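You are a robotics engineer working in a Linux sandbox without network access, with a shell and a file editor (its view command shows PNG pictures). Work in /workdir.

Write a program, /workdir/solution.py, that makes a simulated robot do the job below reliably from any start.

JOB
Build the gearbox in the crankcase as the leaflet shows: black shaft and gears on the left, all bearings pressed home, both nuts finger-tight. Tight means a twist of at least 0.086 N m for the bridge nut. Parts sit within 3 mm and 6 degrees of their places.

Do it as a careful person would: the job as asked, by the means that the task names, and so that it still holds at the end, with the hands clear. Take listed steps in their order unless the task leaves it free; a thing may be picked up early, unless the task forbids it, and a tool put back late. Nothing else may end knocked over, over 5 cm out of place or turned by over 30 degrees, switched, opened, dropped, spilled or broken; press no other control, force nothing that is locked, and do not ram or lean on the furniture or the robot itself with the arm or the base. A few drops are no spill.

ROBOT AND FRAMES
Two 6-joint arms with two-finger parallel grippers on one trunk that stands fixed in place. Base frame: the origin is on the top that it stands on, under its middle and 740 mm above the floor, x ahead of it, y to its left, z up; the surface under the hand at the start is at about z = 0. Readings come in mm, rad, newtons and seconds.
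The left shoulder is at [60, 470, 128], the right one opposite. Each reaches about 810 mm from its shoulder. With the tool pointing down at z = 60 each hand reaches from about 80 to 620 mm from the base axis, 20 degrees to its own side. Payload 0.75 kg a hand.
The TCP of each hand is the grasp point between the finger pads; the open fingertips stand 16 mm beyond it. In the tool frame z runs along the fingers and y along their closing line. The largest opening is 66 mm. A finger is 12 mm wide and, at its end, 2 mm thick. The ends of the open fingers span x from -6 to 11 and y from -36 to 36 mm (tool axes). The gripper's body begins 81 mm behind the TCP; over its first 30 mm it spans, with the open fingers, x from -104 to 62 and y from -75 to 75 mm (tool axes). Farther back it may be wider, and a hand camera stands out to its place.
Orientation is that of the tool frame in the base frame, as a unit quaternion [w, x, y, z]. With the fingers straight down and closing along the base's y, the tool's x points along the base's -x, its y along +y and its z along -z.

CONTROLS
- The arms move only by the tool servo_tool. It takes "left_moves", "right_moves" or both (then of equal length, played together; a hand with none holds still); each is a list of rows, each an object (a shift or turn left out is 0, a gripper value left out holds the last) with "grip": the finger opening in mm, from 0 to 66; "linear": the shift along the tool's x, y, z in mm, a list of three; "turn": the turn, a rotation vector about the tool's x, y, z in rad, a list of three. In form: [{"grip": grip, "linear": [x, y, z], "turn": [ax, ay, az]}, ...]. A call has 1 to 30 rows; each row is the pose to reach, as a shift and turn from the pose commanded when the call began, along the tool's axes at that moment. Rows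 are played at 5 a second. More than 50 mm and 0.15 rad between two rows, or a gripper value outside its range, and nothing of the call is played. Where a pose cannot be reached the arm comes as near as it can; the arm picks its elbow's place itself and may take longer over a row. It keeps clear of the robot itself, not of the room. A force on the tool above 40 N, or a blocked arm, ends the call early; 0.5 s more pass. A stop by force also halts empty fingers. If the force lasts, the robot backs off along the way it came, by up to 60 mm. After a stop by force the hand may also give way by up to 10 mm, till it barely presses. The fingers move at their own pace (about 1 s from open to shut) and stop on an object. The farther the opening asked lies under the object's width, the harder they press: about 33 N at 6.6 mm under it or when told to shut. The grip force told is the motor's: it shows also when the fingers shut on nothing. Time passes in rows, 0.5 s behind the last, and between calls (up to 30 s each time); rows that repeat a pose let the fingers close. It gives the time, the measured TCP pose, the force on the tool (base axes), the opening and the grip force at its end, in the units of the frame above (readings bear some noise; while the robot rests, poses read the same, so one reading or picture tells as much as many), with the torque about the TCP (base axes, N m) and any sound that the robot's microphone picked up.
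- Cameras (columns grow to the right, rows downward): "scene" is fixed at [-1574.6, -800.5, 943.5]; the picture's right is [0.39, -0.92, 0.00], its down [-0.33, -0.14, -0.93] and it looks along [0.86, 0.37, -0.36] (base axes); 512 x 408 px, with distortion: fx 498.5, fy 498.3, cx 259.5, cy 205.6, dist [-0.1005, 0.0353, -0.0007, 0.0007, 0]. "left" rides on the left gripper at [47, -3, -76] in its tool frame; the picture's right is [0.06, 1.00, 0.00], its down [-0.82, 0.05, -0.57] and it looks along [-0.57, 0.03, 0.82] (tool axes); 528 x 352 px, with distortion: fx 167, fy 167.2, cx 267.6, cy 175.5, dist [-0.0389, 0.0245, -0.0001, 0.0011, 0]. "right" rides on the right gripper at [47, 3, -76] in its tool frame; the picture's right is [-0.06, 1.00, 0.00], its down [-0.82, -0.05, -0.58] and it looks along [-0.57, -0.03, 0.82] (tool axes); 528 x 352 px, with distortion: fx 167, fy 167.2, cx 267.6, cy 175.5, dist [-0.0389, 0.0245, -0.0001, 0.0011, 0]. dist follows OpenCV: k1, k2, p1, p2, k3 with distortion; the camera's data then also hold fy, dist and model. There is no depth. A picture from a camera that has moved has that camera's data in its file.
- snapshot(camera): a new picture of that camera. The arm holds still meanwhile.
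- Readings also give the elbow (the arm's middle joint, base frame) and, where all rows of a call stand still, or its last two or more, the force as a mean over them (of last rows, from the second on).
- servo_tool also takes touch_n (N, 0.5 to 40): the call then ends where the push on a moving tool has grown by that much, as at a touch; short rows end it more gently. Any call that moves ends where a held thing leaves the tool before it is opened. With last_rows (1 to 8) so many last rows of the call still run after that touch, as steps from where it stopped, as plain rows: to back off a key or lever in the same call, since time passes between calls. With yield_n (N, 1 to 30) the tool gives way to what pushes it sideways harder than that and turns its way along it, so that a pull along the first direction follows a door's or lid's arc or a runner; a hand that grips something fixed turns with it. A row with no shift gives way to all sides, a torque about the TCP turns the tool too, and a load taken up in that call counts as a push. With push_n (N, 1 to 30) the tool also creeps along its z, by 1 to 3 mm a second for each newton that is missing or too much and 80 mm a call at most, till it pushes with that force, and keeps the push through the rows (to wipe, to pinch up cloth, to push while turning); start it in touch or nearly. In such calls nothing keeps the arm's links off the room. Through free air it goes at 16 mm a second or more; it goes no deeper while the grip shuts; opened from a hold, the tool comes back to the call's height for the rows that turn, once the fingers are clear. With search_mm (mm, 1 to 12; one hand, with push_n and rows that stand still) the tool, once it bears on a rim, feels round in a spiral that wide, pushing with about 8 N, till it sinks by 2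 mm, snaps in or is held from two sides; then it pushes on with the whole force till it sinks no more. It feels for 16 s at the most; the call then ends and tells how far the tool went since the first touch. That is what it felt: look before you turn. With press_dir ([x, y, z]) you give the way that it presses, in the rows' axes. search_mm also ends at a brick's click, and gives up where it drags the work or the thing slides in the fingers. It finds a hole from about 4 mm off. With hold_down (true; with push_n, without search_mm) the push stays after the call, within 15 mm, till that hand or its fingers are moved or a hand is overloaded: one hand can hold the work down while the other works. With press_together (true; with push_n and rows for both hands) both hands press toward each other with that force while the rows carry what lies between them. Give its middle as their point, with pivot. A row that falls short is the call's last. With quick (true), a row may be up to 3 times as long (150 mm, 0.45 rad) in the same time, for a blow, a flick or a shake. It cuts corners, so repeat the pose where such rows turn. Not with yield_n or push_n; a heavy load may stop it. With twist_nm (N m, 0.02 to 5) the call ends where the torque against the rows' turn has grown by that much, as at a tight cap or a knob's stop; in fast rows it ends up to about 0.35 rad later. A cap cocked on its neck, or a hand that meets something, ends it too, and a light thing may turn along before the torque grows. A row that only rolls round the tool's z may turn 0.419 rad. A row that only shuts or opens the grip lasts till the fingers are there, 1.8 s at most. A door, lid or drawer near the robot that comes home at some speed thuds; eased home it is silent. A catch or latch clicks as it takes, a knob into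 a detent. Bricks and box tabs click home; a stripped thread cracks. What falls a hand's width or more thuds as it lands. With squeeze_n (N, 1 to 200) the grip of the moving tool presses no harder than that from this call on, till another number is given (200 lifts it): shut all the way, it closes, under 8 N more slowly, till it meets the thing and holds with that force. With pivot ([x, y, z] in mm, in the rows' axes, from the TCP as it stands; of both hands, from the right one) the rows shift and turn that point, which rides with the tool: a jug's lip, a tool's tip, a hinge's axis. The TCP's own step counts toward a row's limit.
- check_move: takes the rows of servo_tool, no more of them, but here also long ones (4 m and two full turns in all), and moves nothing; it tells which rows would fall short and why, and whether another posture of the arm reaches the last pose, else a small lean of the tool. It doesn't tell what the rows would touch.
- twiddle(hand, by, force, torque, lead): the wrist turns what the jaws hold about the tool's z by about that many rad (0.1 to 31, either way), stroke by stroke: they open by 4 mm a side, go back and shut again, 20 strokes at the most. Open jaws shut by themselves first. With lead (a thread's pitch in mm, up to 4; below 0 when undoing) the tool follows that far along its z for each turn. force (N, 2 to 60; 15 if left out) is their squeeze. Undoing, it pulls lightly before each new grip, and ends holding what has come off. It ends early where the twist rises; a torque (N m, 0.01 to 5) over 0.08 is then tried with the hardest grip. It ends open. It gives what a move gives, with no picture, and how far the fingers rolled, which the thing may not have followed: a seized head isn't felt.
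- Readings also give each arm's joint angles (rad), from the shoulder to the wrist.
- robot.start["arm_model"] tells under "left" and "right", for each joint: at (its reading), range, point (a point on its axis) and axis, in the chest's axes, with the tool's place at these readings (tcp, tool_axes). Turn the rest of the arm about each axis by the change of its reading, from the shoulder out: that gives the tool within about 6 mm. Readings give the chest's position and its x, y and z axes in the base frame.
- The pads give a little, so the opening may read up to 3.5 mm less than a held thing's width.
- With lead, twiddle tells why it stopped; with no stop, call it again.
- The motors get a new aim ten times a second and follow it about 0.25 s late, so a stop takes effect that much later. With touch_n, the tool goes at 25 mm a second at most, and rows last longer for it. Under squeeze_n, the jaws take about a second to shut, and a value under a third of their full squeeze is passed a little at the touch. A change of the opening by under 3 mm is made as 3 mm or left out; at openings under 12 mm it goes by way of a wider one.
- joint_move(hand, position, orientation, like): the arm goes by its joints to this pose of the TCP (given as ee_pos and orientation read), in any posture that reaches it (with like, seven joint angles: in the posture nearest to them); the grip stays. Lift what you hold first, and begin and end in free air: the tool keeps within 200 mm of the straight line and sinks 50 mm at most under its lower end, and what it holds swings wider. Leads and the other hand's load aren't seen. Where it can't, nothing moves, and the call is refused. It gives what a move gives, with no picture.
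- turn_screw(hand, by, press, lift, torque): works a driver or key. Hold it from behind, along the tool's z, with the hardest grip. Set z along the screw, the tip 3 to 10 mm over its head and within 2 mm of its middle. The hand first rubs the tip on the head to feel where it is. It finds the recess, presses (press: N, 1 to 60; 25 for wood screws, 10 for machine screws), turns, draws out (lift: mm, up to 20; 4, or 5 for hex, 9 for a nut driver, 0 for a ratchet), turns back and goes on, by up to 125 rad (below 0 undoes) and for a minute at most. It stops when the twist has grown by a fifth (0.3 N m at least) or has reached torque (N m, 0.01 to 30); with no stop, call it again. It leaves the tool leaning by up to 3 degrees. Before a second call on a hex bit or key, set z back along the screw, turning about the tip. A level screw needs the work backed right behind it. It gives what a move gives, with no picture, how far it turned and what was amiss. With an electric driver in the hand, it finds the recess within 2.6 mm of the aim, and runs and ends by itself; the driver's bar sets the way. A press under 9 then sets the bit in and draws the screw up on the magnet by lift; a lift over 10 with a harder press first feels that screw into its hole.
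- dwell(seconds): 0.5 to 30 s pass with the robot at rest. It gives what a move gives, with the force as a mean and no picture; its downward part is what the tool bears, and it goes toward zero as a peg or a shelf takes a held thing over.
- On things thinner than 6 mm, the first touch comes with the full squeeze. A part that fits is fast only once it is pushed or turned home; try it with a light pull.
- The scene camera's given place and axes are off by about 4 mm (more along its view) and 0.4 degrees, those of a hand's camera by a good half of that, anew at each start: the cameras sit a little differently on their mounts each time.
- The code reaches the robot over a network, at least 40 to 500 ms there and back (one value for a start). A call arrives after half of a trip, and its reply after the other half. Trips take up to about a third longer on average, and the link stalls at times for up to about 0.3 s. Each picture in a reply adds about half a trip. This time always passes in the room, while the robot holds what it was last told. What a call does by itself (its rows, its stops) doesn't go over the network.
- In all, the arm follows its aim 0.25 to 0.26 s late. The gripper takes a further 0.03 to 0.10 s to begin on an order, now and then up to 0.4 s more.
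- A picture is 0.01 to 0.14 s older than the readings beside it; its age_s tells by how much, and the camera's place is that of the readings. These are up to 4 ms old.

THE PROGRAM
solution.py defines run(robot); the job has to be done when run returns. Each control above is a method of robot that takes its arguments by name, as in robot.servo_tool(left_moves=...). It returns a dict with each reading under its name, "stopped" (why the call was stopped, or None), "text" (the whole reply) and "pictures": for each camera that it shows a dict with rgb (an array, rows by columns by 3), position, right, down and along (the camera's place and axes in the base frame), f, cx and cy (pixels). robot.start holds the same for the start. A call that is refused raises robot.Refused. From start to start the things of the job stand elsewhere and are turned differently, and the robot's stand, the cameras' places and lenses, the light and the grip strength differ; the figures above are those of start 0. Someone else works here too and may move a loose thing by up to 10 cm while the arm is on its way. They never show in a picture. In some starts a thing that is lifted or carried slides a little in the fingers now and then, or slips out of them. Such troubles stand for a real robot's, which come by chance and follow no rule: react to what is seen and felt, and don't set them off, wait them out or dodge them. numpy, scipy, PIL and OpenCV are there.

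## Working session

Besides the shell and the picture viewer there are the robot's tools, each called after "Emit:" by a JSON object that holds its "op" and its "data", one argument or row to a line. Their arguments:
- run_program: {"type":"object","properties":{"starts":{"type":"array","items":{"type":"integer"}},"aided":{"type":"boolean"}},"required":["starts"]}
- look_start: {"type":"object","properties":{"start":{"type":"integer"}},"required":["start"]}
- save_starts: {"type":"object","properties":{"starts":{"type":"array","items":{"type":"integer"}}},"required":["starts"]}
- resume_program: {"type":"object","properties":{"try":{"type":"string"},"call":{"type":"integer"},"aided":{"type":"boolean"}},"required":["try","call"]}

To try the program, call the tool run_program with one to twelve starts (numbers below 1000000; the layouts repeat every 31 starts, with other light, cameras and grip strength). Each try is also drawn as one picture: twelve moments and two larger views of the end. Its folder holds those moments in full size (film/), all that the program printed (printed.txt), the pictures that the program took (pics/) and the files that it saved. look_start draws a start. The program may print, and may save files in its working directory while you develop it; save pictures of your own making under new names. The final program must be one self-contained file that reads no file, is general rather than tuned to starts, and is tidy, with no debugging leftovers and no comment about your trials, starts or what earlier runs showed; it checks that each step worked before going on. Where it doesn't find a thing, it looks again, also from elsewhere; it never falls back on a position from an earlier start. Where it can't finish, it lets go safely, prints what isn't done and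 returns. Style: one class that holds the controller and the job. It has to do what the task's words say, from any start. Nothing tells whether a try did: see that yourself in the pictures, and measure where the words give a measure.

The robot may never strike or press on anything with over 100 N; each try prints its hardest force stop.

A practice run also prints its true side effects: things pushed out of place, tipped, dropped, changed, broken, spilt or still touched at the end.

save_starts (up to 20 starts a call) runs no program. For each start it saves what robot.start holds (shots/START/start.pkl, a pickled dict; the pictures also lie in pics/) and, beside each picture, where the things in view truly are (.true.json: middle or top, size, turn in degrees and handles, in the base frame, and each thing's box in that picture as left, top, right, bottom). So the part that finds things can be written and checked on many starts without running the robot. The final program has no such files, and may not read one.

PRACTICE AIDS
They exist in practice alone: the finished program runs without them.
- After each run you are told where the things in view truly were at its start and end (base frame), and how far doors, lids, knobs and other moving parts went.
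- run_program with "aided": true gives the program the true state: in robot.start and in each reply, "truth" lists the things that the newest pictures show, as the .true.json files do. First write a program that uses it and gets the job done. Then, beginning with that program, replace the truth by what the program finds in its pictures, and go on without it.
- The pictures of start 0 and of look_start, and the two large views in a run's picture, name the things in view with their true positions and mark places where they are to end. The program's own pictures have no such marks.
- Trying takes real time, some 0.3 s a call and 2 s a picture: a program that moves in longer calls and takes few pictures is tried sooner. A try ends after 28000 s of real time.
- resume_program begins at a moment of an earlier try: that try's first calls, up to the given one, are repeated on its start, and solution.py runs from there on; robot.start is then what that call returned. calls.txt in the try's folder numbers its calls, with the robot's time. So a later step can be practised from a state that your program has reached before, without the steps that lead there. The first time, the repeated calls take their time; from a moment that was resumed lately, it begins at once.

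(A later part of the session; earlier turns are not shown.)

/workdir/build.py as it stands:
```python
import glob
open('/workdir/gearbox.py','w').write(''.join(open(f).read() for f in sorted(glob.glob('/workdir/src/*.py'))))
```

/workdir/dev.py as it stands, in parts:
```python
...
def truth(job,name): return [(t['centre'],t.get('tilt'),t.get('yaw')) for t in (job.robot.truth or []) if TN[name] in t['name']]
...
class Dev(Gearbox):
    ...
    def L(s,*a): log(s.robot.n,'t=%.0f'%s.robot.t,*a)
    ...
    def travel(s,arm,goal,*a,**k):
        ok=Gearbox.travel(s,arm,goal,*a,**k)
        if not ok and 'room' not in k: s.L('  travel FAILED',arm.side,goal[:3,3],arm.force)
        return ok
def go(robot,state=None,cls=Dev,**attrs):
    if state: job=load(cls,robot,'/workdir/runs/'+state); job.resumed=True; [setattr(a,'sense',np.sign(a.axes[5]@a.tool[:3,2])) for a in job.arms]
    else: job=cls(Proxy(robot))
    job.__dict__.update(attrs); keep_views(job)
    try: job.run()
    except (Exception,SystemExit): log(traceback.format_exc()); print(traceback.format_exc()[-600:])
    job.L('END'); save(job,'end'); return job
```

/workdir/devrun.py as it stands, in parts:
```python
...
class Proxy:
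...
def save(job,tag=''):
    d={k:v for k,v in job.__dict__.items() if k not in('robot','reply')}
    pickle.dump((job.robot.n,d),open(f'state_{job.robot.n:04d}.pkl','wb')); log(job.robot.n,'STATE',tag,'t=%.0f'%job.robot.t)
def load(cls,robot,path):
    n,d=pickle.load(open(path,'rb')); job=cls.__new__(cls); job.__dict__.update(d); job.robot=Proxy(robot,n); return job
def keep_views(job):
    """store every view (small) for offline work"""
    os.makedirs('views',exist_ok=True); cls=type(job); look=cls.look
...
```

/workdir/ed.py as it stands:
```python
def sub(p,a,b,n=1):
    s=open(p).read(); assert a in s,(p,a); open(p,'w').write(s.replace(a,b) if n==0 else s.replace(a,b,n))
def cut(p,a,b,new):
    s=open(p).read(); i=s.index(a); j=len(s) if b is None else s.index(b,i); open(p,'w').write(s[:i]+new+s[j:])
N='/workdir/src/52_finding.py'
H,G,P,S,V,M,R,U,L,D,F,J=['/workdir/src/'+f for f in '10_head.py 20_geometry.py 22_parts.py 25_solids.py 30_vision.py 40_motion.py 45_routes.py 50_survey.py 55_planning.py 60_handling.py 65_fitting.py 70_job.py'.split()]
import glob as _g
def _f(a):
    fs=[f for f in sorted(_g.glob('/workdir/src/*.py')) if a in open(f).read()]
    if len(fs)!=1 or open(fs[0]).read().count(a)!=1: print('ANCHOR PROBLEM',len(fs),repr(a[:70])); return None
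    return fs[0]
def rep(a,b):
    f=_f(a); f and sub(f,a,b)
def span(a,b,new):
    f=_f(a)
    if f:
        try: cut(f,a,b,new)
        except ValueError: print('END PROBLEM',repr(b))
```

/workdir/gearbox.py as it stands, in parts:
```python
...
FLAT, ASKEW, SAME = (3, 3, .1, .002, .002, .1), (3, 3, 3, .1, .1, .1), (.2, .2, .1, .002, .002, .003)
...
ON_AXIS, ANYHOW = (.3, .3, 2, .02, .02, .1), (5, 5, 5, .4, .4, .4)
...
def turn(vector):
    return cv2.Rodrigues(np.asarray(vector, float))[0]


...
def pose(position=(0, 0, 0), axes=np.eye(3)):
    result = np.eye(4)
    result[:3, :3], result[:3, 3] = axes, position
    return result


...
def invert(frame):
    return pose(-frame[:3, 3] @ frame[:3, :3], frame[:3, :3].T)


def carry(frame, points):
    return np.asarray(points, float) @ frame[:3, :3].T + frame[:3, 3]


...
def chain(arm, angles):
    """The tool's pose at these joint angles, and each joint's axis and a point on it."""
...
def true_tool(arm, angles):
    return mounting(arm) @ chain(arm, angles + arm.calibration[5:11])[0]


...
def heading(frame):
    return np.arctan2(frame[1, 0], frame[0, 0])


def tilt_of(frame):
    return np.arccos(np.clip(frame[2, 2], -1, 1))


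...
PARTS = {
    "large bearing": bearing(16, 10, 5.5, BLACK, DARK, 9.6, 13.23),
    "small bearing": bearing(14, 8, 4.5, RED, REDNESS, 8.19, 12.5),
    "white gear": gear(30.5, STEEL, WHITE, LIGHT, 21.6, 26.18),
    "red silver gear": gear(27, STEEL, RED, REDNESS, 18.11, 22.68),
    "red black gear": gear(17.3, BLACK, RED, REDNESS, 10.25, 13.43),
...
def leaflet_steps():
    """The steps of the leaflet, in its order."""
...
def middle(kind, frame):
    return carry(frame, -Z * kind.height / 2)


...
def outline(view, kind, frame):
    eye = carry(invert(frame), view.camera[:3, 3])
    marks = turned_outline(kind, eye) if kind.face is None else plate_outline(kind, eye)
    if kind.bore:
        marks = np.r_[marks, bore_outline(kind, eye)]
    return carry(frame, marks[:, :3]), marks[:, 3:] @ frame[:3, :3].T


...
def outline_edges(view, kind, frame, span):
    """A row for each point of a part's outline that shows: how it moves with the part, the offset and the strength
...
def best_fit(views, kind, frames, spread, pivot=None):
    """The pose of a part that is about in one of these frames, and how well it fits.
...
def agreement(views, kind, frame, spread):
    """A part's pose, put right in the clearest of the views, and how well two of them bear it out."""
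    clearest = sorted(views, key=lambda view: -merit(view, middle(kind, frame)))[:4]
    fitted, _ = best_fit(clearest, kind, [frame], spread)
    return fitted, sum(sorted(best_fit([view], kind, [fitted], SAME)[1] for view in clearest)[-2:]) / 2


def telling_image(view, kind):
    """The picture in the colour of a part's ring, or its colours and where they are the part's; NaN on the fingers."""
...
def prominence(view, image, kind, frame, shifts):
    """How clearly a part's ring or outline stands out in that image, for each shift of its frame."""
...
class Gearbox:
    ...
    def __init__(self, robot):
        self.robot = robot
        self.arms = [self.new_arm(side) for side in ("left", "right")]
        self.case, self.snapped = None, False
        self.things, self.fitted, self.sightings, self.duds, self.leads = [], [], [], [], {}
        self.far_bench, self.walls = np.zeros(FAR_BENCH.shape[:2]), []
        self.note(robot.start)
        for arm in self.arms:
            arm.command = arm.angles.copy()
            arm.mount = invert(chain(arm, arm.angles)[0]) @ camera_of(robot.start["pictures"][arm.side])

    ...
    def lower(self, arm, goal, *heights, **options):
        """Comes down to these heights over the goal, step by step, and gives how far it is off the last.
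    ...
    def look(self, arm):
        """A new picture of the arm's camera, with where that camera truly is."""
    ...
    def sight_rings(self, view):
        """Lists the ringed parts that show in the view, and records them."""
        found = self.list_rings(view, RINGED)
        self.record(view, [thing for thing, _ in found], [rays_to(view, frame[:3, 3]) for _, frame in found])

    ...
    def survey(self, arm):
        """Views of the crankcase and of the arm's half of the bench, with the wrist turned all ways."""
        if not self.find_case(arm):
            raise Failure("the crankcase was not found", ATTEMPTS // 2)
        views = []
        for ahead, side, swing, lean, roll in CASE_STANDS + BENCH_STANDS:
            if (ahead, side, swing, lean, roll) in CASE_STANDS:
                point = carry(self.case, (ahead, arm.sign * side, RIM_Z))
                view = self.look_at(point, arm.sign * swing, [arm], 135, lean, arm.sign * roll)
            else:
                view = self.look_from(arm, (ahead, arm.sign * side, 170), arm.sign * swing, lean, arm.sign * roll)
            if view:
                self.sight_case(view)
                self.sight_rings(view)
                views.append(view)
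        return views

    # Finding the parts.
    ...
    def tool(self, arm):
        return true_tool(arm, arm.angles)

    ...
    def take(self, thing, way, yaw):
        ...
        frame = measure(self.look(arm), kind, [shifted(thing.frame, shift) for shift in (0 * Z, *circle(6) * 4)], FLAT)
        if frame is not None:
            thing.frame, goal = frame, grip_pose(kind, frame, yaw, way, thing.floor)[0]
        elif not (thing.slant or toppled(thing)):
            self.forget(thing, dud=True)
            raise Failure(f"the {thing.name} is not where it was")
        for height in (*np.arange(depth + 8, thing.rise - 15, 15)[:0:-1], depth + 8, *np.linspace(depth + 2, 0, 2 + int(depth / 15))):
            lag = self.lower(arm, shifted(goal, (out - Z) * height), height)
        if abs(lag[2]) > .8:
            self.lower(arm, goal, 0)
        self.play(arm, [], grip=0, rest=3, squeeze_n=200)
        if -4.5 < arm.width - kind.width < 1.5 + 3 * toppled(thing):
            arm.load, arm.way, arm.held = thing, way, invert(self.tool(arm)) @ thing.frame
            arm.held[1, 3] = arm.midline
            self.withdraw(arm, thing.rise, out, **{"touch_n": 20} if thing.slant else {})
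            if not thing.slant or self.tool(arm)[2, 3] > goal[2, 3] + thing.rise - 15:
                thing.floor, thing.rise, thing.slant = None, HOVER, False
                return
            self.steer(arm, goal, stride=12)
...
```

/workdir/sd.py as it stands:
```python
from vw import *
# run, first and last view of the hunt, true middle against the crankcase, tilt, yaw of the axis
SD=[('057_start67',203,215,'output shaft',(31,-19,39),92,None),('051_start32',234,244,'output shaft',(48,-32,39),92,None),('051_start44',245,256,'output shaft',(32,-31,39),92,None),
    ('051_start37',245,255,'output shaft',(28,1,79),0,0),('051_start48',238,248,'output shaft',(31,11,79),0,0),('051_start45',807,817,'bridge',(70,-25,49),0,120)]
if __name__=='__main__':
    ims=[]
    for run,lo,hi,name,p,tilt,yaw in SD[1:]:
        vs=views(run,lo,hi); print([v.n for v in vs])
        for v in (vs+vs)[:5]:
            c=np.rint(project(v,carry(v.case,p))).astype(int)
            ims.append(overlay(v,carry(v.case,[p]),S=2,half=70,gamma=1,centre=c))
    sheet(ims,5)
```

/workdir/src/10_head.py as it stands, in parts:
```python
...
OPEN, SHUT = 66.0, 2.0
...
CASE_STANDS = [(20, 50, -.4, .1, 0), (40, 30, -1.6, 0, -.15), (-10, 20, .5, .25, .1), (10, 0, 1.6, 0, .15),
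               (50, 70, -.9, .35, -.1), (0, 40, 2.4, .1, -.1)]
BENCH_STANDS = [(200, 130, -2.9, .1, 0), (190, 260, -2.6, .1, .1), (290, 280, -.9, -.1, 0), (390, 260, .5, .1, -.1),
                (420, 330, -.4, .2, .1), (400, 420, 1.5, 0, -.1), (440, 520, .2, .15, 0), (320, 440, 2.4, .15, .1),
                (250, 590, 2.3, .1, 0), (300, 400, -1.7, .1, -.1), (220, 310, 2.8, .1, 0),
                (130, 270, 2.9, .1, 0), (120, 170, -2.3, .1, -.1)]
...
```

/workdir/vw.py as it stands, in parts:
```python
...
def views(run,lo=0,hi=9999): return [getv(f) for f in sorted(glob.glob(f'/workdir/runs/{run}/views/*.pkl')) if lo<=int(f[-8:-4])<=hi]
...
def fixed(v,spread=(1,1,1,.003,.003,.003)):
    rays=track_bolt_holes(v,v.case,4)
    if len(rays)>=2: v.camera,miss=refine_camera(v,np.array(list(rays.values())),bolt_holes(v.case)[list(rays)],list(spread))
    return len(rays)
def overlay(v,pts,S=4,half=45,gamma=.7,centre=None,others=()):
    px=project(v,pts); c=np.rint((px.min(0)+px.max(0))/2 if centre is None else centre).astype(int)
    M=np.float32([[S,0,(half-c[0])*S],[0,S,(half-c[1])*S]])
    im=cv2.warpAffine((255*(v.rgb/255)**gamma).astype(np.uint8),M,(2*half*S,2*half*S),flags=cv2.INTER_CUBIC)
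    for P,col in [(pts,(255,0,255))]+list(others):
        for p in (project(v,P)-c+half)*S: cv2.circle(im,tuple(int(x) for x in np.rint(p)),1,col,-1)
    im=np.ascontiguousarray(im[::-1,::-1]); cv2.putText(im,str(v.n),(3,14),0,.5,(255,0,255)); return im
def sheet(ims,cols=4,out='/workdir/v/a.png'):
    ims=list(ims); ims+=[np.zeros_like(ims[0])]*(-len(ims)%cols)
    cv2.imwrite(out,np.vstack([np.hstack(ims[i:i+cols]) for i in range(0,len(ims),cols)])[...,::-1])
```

View /workdir/v/a.png

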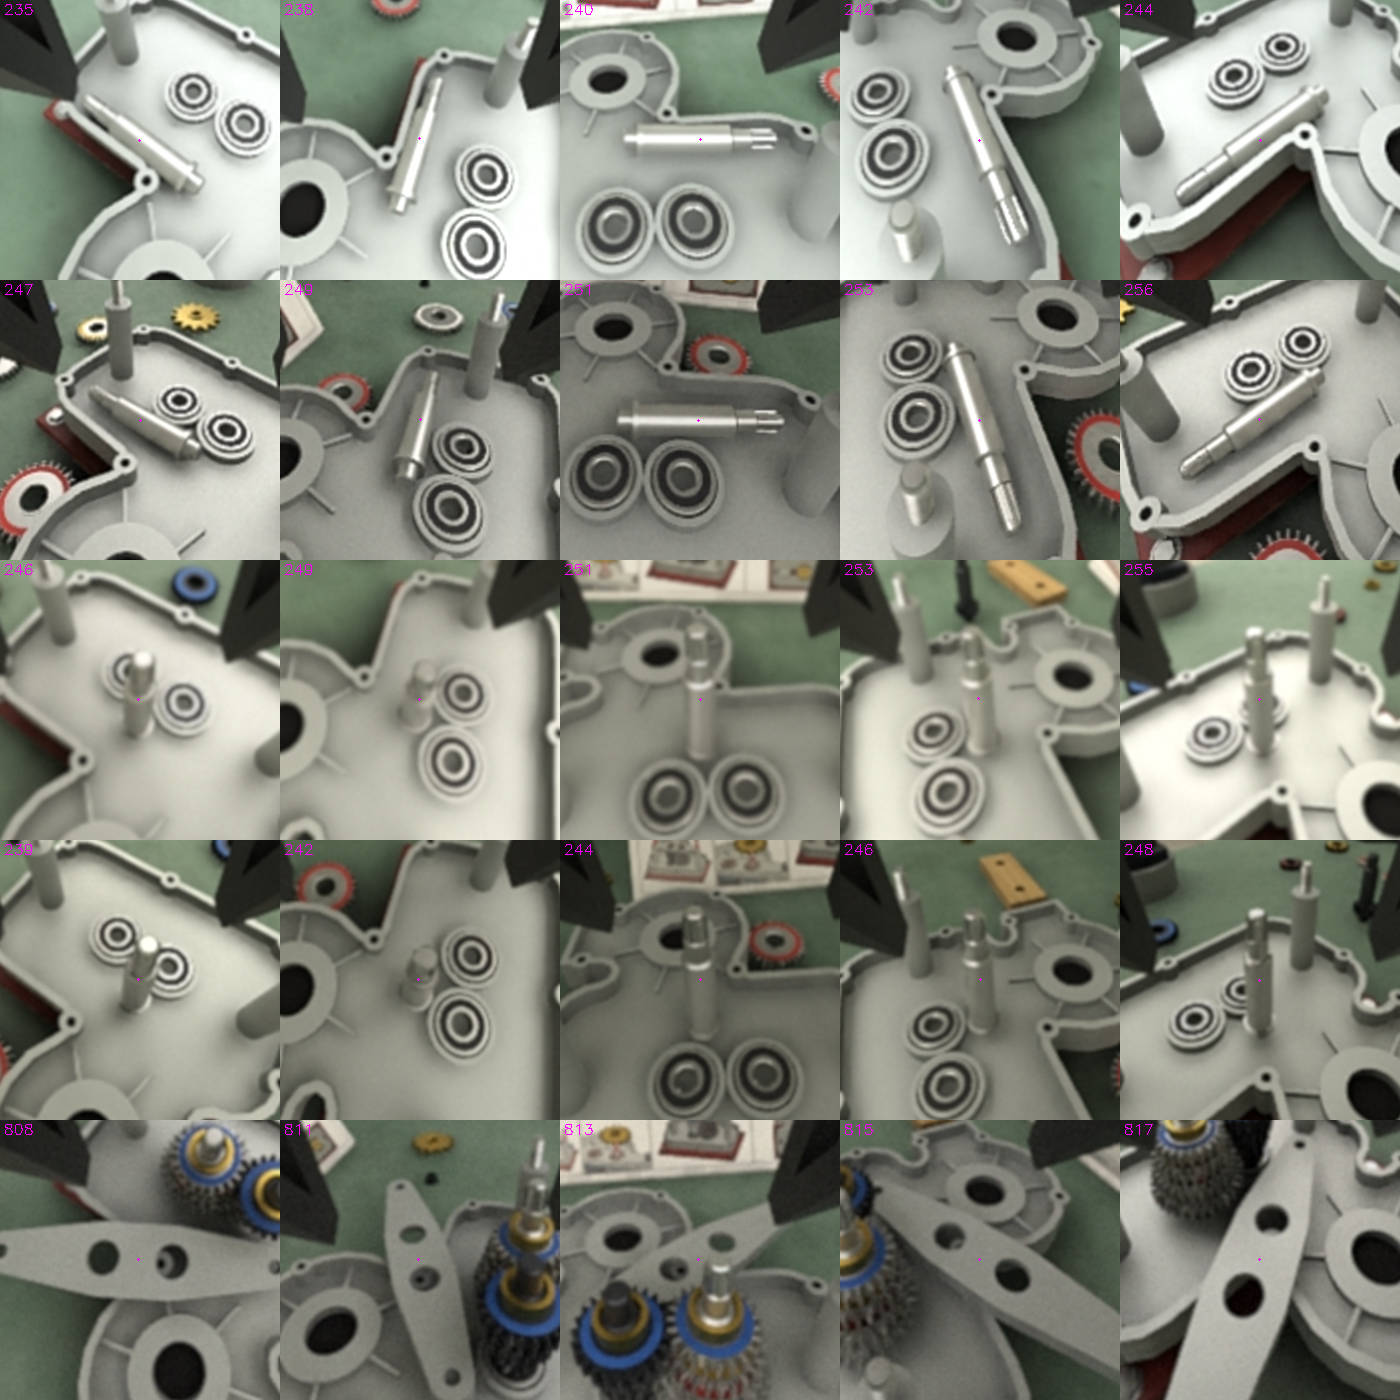

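```bash
cd /workdir && cat > t_sd.py <<'E'
from sd import *
import gearbox
T=[]
for run,lo,hi,name,p,tilt,yaw in SD:
    vs=views(run,lo,hi); [fixed(v) for v in vs]; K=PARTS[name]; case=vs[0].case; best=[]
    for y in ([yaw] if yaw is not None else [-100,-92,-84,84,92,100]):
        f=pose(carry(case,p),turn(Z*np.radians(y))@turn(Y*np.radians(tilt)))@pose(Z*K.height/2)
        g,sh=agreement(vs,K,f,ANYHOW); best.append((sh,g))
    sh,g=max(best,key=lambda b:b[0]); T.append(g)
    ims=[telling_image(v,K) for v in vs]
    print(run,'share %.2f'%sh,middle(K,g)-case[:3,3],'tilt %.0f yaw %.0f'%(np.degrees(tilt_of(g)),np.degrees(np.arctan2(g[1,2],g[0,2]))),'per view',np.array([best_fit([v],K,[g],SAME)[1] for v in vs]),
          'prom',np.array([prominence(v,im,K,g,np.zeros((1,3)))[0] for v,im in zip(vs,ims)]))
    for v in vs:
        r=outline_edges(v,K,g,1.5); print('    n',len(r),'strength q25/50/75',np.percentile(r[:,7],[25,50,75]),'|off|<.6 %.2f <1.1 %.2f'%((abs(r[:,6])<.6).mean(),(abs(r[:,6])<1.1).mean()),'filled %.2f'%r[:,8].mean())
pickle.dump(T,open('v/sd.pkl','wb'))
E
python3 t_sd.py
```

```text
057_start67 share 0.38 [ 31.22 -19.1   31.94] tilt 90 yaw -99 per view [0.3  0.31 0.33 0.42 0.34] prom [0.29 0.22 0.28 0.23 0.22]
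    n 122 strength q25/50/75 [0.05 0.1  0.23] |off|<.6 0.43 <1.1 0.71 filled 1.00
    n 118 strength q25/50/75 [0.04 0.08 0.26] |off|<.6 0.45 <1.1 0.67 filled 1.00
    n 123 strength q25/50/75 [0.06 0.14 0.23] |off|<.6 0.42 <1.1 0.65 filled 1.00
    n 129 strength q25/50/75 [0.06 0.1  0.15] |off|<.6 0.58 <1.1 0.80 filled 1.00
    n 127 strength q25/50/75 [0.05 0.08 0.17] |off|<.6 0.54 <1.1 0.76 filled 1.00
051_start32 share 0.49 [ 50.93 -33.23  41.46] tilt 93 yaw -93 per view [0.61 0.38 0.48 0.25 0.38] prom [0.36 0.37 0.32 0.36 0.29]
    n 101 strength q25/50/75 [0.15 0.2  0.23] |off|<.6 0.72 <1.1 0.90 filled 0.96
    n 123 strength q25/50/75 [0.12 0.24 0.3 ] |off|<.6 0.53 <1.1 0.74 filled 0.98
    n 141 strength q25/50/75 [0.07 0.25 0.33] |off|<.6 0.36 <1.1 0.67 filled 1.00
    n 115 strength q25/50/75 [0.09 0.26 0.34] |off|<.6 0.37 <1.1 0.60 filled 1.00
    n 83 strength q25/50/75 [0.16 0.2  0.23] |off|<.6 0.48 <1.1 0.60 filled 1.00
051_start44 share 0.46 [ 33.87 -32.13  40.25] tilt 100 yaw -90 per view [0.4  0.42 0.37 0.19 0.49] prom [0.31 0.29 0.24 0.26 0.35]
    n 121 strength q25/50/75 [0.19 0.26 0.33] |off|<.6 0.43 <1.1 0.81 filled 0.99
    n 107 strength q25/50/75 [0.08 0.14 0.31] |off|<.6 0.50 <1.1 0.71 filled 1.00
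    n 127 strength q25/50/75 [0.05 0.1  0.3 ] |off|<.6 0.44 <1.1 0.66 filled 1.00
    n 124 strength q25/50/75 [0.04 0.1  0.3 ] |off|<.6 0.40 <1.1 0.60 filled 1.00
    n 121 strength q25/50/75 [0.14 0.22 0.33] |off|<.6 0.55 <1.1 0.70 filled 1.00
051_start37 share 0.50 [27.46  0.21 80.77] tilt 3 yaw -103 per view [0.4  0.38 0.2  0.6  0.25] prom [0.31 0.24 0.23 0.34 0.38]
    n 95 strength q25/50/75 [0.08 0.13 0.18] |off|<.6 0.55 <1.1 0.78 filled 1.00
    n 90 strength q25/50/75 [0.04 0.1  0.14] |off|<.6 0.59 <1.1 0.90 filled 1.00
    n 112 strength q25/50/75 [0.05 0.08 0.14] |off|<.6 0.32 <1.1 0.60 filled 1.00
    n 114 strength q25/50/75 [0.08 0.1  0.14] |off|<.6 0.77 <1.1 0.94 filled 1.00
    n 111 strength q25/50/75 [0.05 0.14 0.18] |off|<.6 0.29 <1.1 0.59 filled 0.92
051_start48 share 0.62 [30.78 11.29 79.28] tilt 0 yaw -127 per view [0.54 0.65 0.43 0.59 0.64] prom [0.33 0.28 0.23 0.38 0.4 ]
    n 90 strength q25/50/75 [0.12 0.18 0.27] |off|<.6 0.62 <1.1 0.76 filled 1.00
    n 79 strength q25/50/75 [0.09 0.16 0.23] |off|<.6 0.80 <1.1 0.94 filled 1.00
    n 112 strength q25/50/75 [0.05 0.1  0.18] |off|<.6 0.62 <1.1 0.82 filled 1.00
    n 109 strength q25/50/75 [0.09 0.11 0.18] |off|<.6 0.74 <1.1 0.86 filled 1.00
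    n 111 strength q25/50/75 [0.11 0.2  0.28] |off|<.6 0.65 <1.1 0.82 filled 1.00
051_start45 share 0.42 [ 69.69 -24.64  49.7 ] tilt 0 yaw 14 per view [0.44 0.46 0.2  0.39 0.27] prom [0.43 0.46 0.25 0.35 0.3 ]
    n 170 strength q25/50/75 [0.   0.19 0.35] |off|<.6 0.60 <1.1 0.62 filled 1.00
    n 170 strength q25/50/75 [0.   0.19 0.28] |off|<.6 0.58 <1.1 0.59 filled 1.00
    n 112 strength q25/50/75 [0.   0.06 0.18] |off|<.6 0.36 <1.1 0.39 filled 1.00
    n 160 strength q25/50/75 [0.   0.08 0.3 ] |off|<.6 0.61 <1.1 0.62 filled 1.00
    n 146 strength q25/50/75 [0.   0.05 0.41] |off|<.6 0.58 <1.1 0.69 filled 1.00
```

```bash
cd /workdir && cat > t1.py <<'E'
from sd import *
T=pickle.load(open('v/sd.pkl','rb'))
run,lo,hi,name,p,tilt,yaw=SD[5]; K=PARTS[name]
vs=views(run,lo,hi); [fixed(v) for v in vs]
sheet([overlay(v,outline(v,K,T[5])[0],S=2,half=110,gamma=.9) for v in vs],3)
print(np.degrees(heading(T[5])))
E
python3 t1.py; sed -i "s/^VAR=.*/VAR={'bridge':[dict()],'output shaft':[dict()]}/; /^     'spacer'/d" t_ms.py; timeout 500 python3 t_ms.py
```

```text
120.2290614947378
['bridge', 'output shaft']
81  || 1.33/0.75  || 1.01/0.55 
62  || 1.34/0.79  || 1.19/0.65 
75  || 1.28/0.64  || 1.18/0.78 
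64  || 1.42/0.70  || 1.20/0.54 
65  || 1.32/0.67  || 1.09/0.49 
66  || 1.21/0.70  || 1.10/0.41 
69  || 1.16/0.62  || 1.18/0.00 
71  || 1.37/0.57  || 1.12/0.50 
72  || 1.33/0.69  || 1.19/0.41 
74  || 1.32/0.75  || 1.21/0.46 
77  || 1.32/0.66  || 1.21/0.43 
78  || 1.34/0.76  || 1.09/0.42 
50  || 1.31/0.74  || 1.03/0.51 
44  || 1.28/0.65  || 1.18/0.00 
37  || 1.39/0.69  || 1.13/0.49 
48  || 1.40/0.68  || 1.18/0.46 
```

View /workdir/v/a.png

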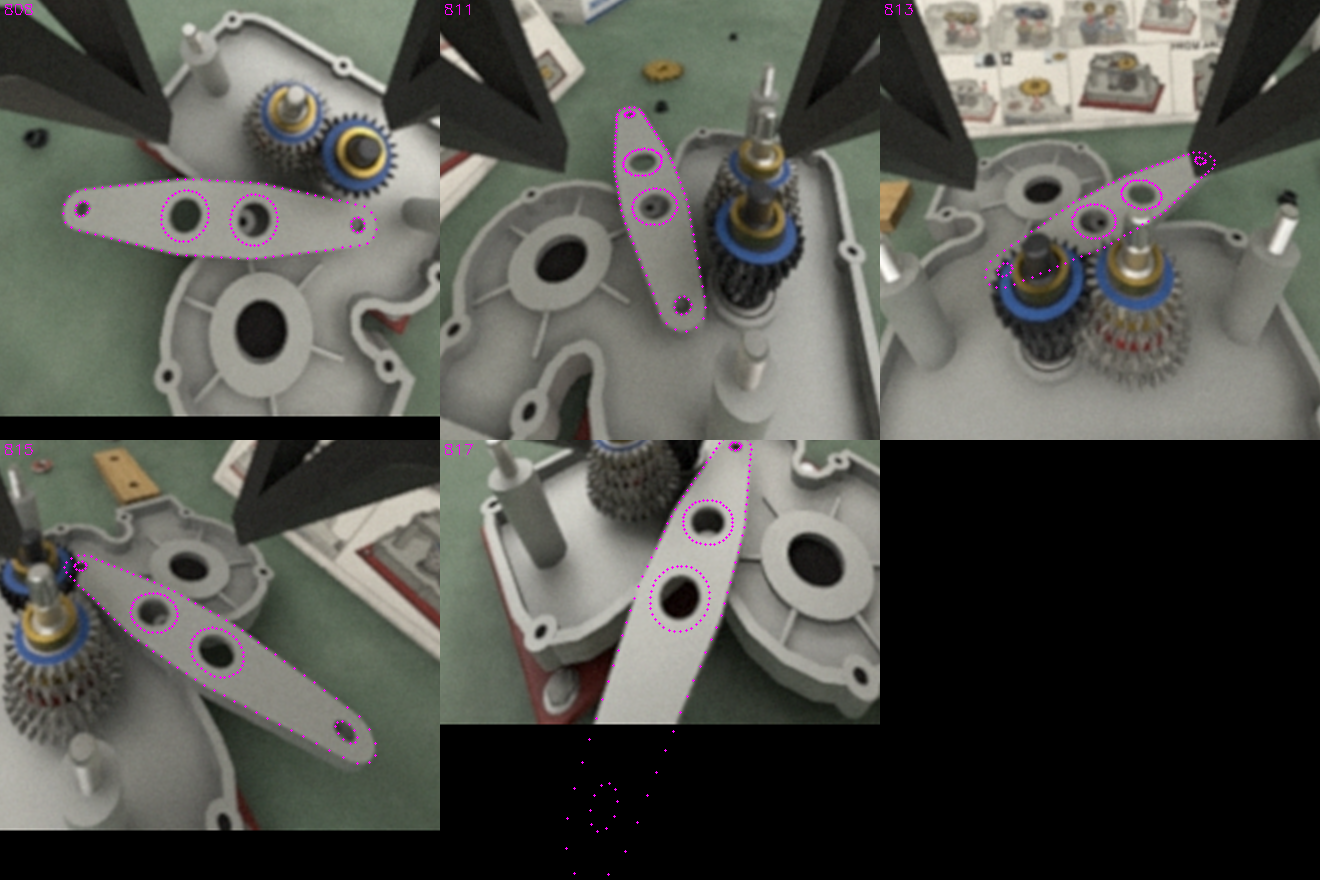

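```bash
cd /workdir && cat > e2.py <<'E'
from ed import *
rep('''        if abs(lag[2]) > .8:
            self.lower(arm, goal, 0)
''','''        for tolerance in (.8, 1.5, 1.5):
            lag = self.lower(arm, goal, 0) if abs(lag[2]) > tolerance else lag
''')
rep('''                self.sight_rings(view)
                views.append(view)
''','''                self.sight_rings(view)
                views.append(view)
                self.case_views += [view] * (stand in CASE_STANDS)
''')
rep('''        for ahead, side, swing, lean, roll in CASE_STANDS + BENCH_STANDS:
            if (ahead, side, swing, lean, roll) in CASE_STANDS:
''','''        for stand in CASE_STANDS + BENCH_STANDS:
            ahead, side, swing, lean, roll = stand
            if stand in CASE_STANDS:
''')
rep('''        self.case, self.snapped = None, False
''','''        self.case, self.case_views, self.snapped = None, [], False
''')
E
python3 e2.py && python3 build.py && python3 - <<'E'
s=open('/workdir/devrun.py').read()
s=s.replace("""    d={k:v for k,v in job.__dict__.items() if k not in('robot','reply')}
""","""    d={k:v for k,v in job.__dict__.items() if k not in('robot','reply')}
    d['case_views']=[type(v)(**dict(v.__dict__,rgb=v.rgb.astype(np.uint8) if 'output' in tag or tag=='drop' else None,colours=None,clear=None)) for v in job.case_views]
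""").replace("job.robot=Proxy(robot,n); return job","""job.robot=Proxy(robot,n)
    for v in job.__dict__.setdefault('case_views',[]): v.rgb=None if v.rgb is None else v.rgb.astype(np.float32)
    return job""")
open('/workdir/devrun.py','w').write(s)
E
cat > inj2.py <<'E'
"""dev only: lets parts fall out of the moving hand on their way over the crankcase."""
from dev import *
class Inj(Dev):
    armed=None; plan=None; extra=0; stop_after=None
    def call(s,control,**k):
        if s.armed and control=='servo_tool':
            arm=s.armed; key=arm.side+'_moves'
            if key in k and arm.load:
                rows=k[key]; base=chain(arm,arm.command)[0]; fix=s.tool(arm)@invert(chain(arm,arm.angles)[0])
                P=np.array([carry(fix@base,r.get('linear',[0,0,0])) for r in rows]); d=np.linalg.norm((P-s.aim)[:,:2],axis=1)
                ok=np.flatnonzero(d<s.dist)
                if len(ok) and len(rows)>1:
                    s.armed=None; i=max(0,int(ok[0])-1); w=float(min(66,arm.width+8)); part=[dict(r,grip=w) for r in rows[i:i+3]]
                    k[key]=rows[:i][-21:]+part+[dict(part[-1])]+[dict(part[-1],grip=0.)]*4
                    name=arm.load.name; Dev.call(s,control,**k); s.L('INJECTED',name,'at',P[i]-s.case[:3,3]); return 'lost'
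        return Dev.call(s,control,**k)
    def insert(s,way,step):
        if s.plan is None:
            s.rng=np.random.default_rng(int(os.getcwd().split('start')[-1]))
            s.plan=[('output shaft',-21)]+[(st.name,round(st.place[1,3])) for st in s.rng.choice([t for t in leaflet_steps() if t.name!='output shaft'],s.extra,replace=False)]; s.L('PLAN',s.plan)
        key=(step.name,round(step.place[1,3]))
        if key in s.plan:
            s.plan.remove(key); s.armed=way.arm; s.aim=step.frame[:3,3]; s.dist=s.rng.choice([15,35,55,75])
        try: Dev.insert(s,way,step)
        finally: s.armed=None
    def attempt(s,action,*a):
        ok=Dev.attempt(s,action,*a)
        if action.__name__=='fit' and a[0].name==s.stop_after: raise SystemExit('stop')
        return ok
class Collect(Inj):
    def trace(s,step):
        if step.name!='output shaft': return Inj.trace(s,step)
        save(s,'drop'); pairs=[]
        for old in s.case_views:
            if s.travel(old.arm,true_tool(old.arm,old.angles),grip=OPEN,room=10):
                v=s.look(old.arm); pairs.append((old,v))
        slim=lambda v: type(v)(**dict(v.__dict__,rgb=v.rgb.astype(np.uint8),colours=None))
        pickle.dump(([(slim(a),slim(b)) for a,b in pairs],s.case,s.robot.truth),open('pairs.pkl','wb')); s.L('PAIRS',len(pairs),truth(s,step.name))
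        raise SystemExit('collected')
E
cat > solution.py <<'E'
import sys
sys.path.insert(0,'/workdir')
from inj2 import *
def run(robot): go(robot,cls=Collect,cap=800,stop_after='output shaft')
E
python3 -c "import inj2"
```

```text
(no output)
```

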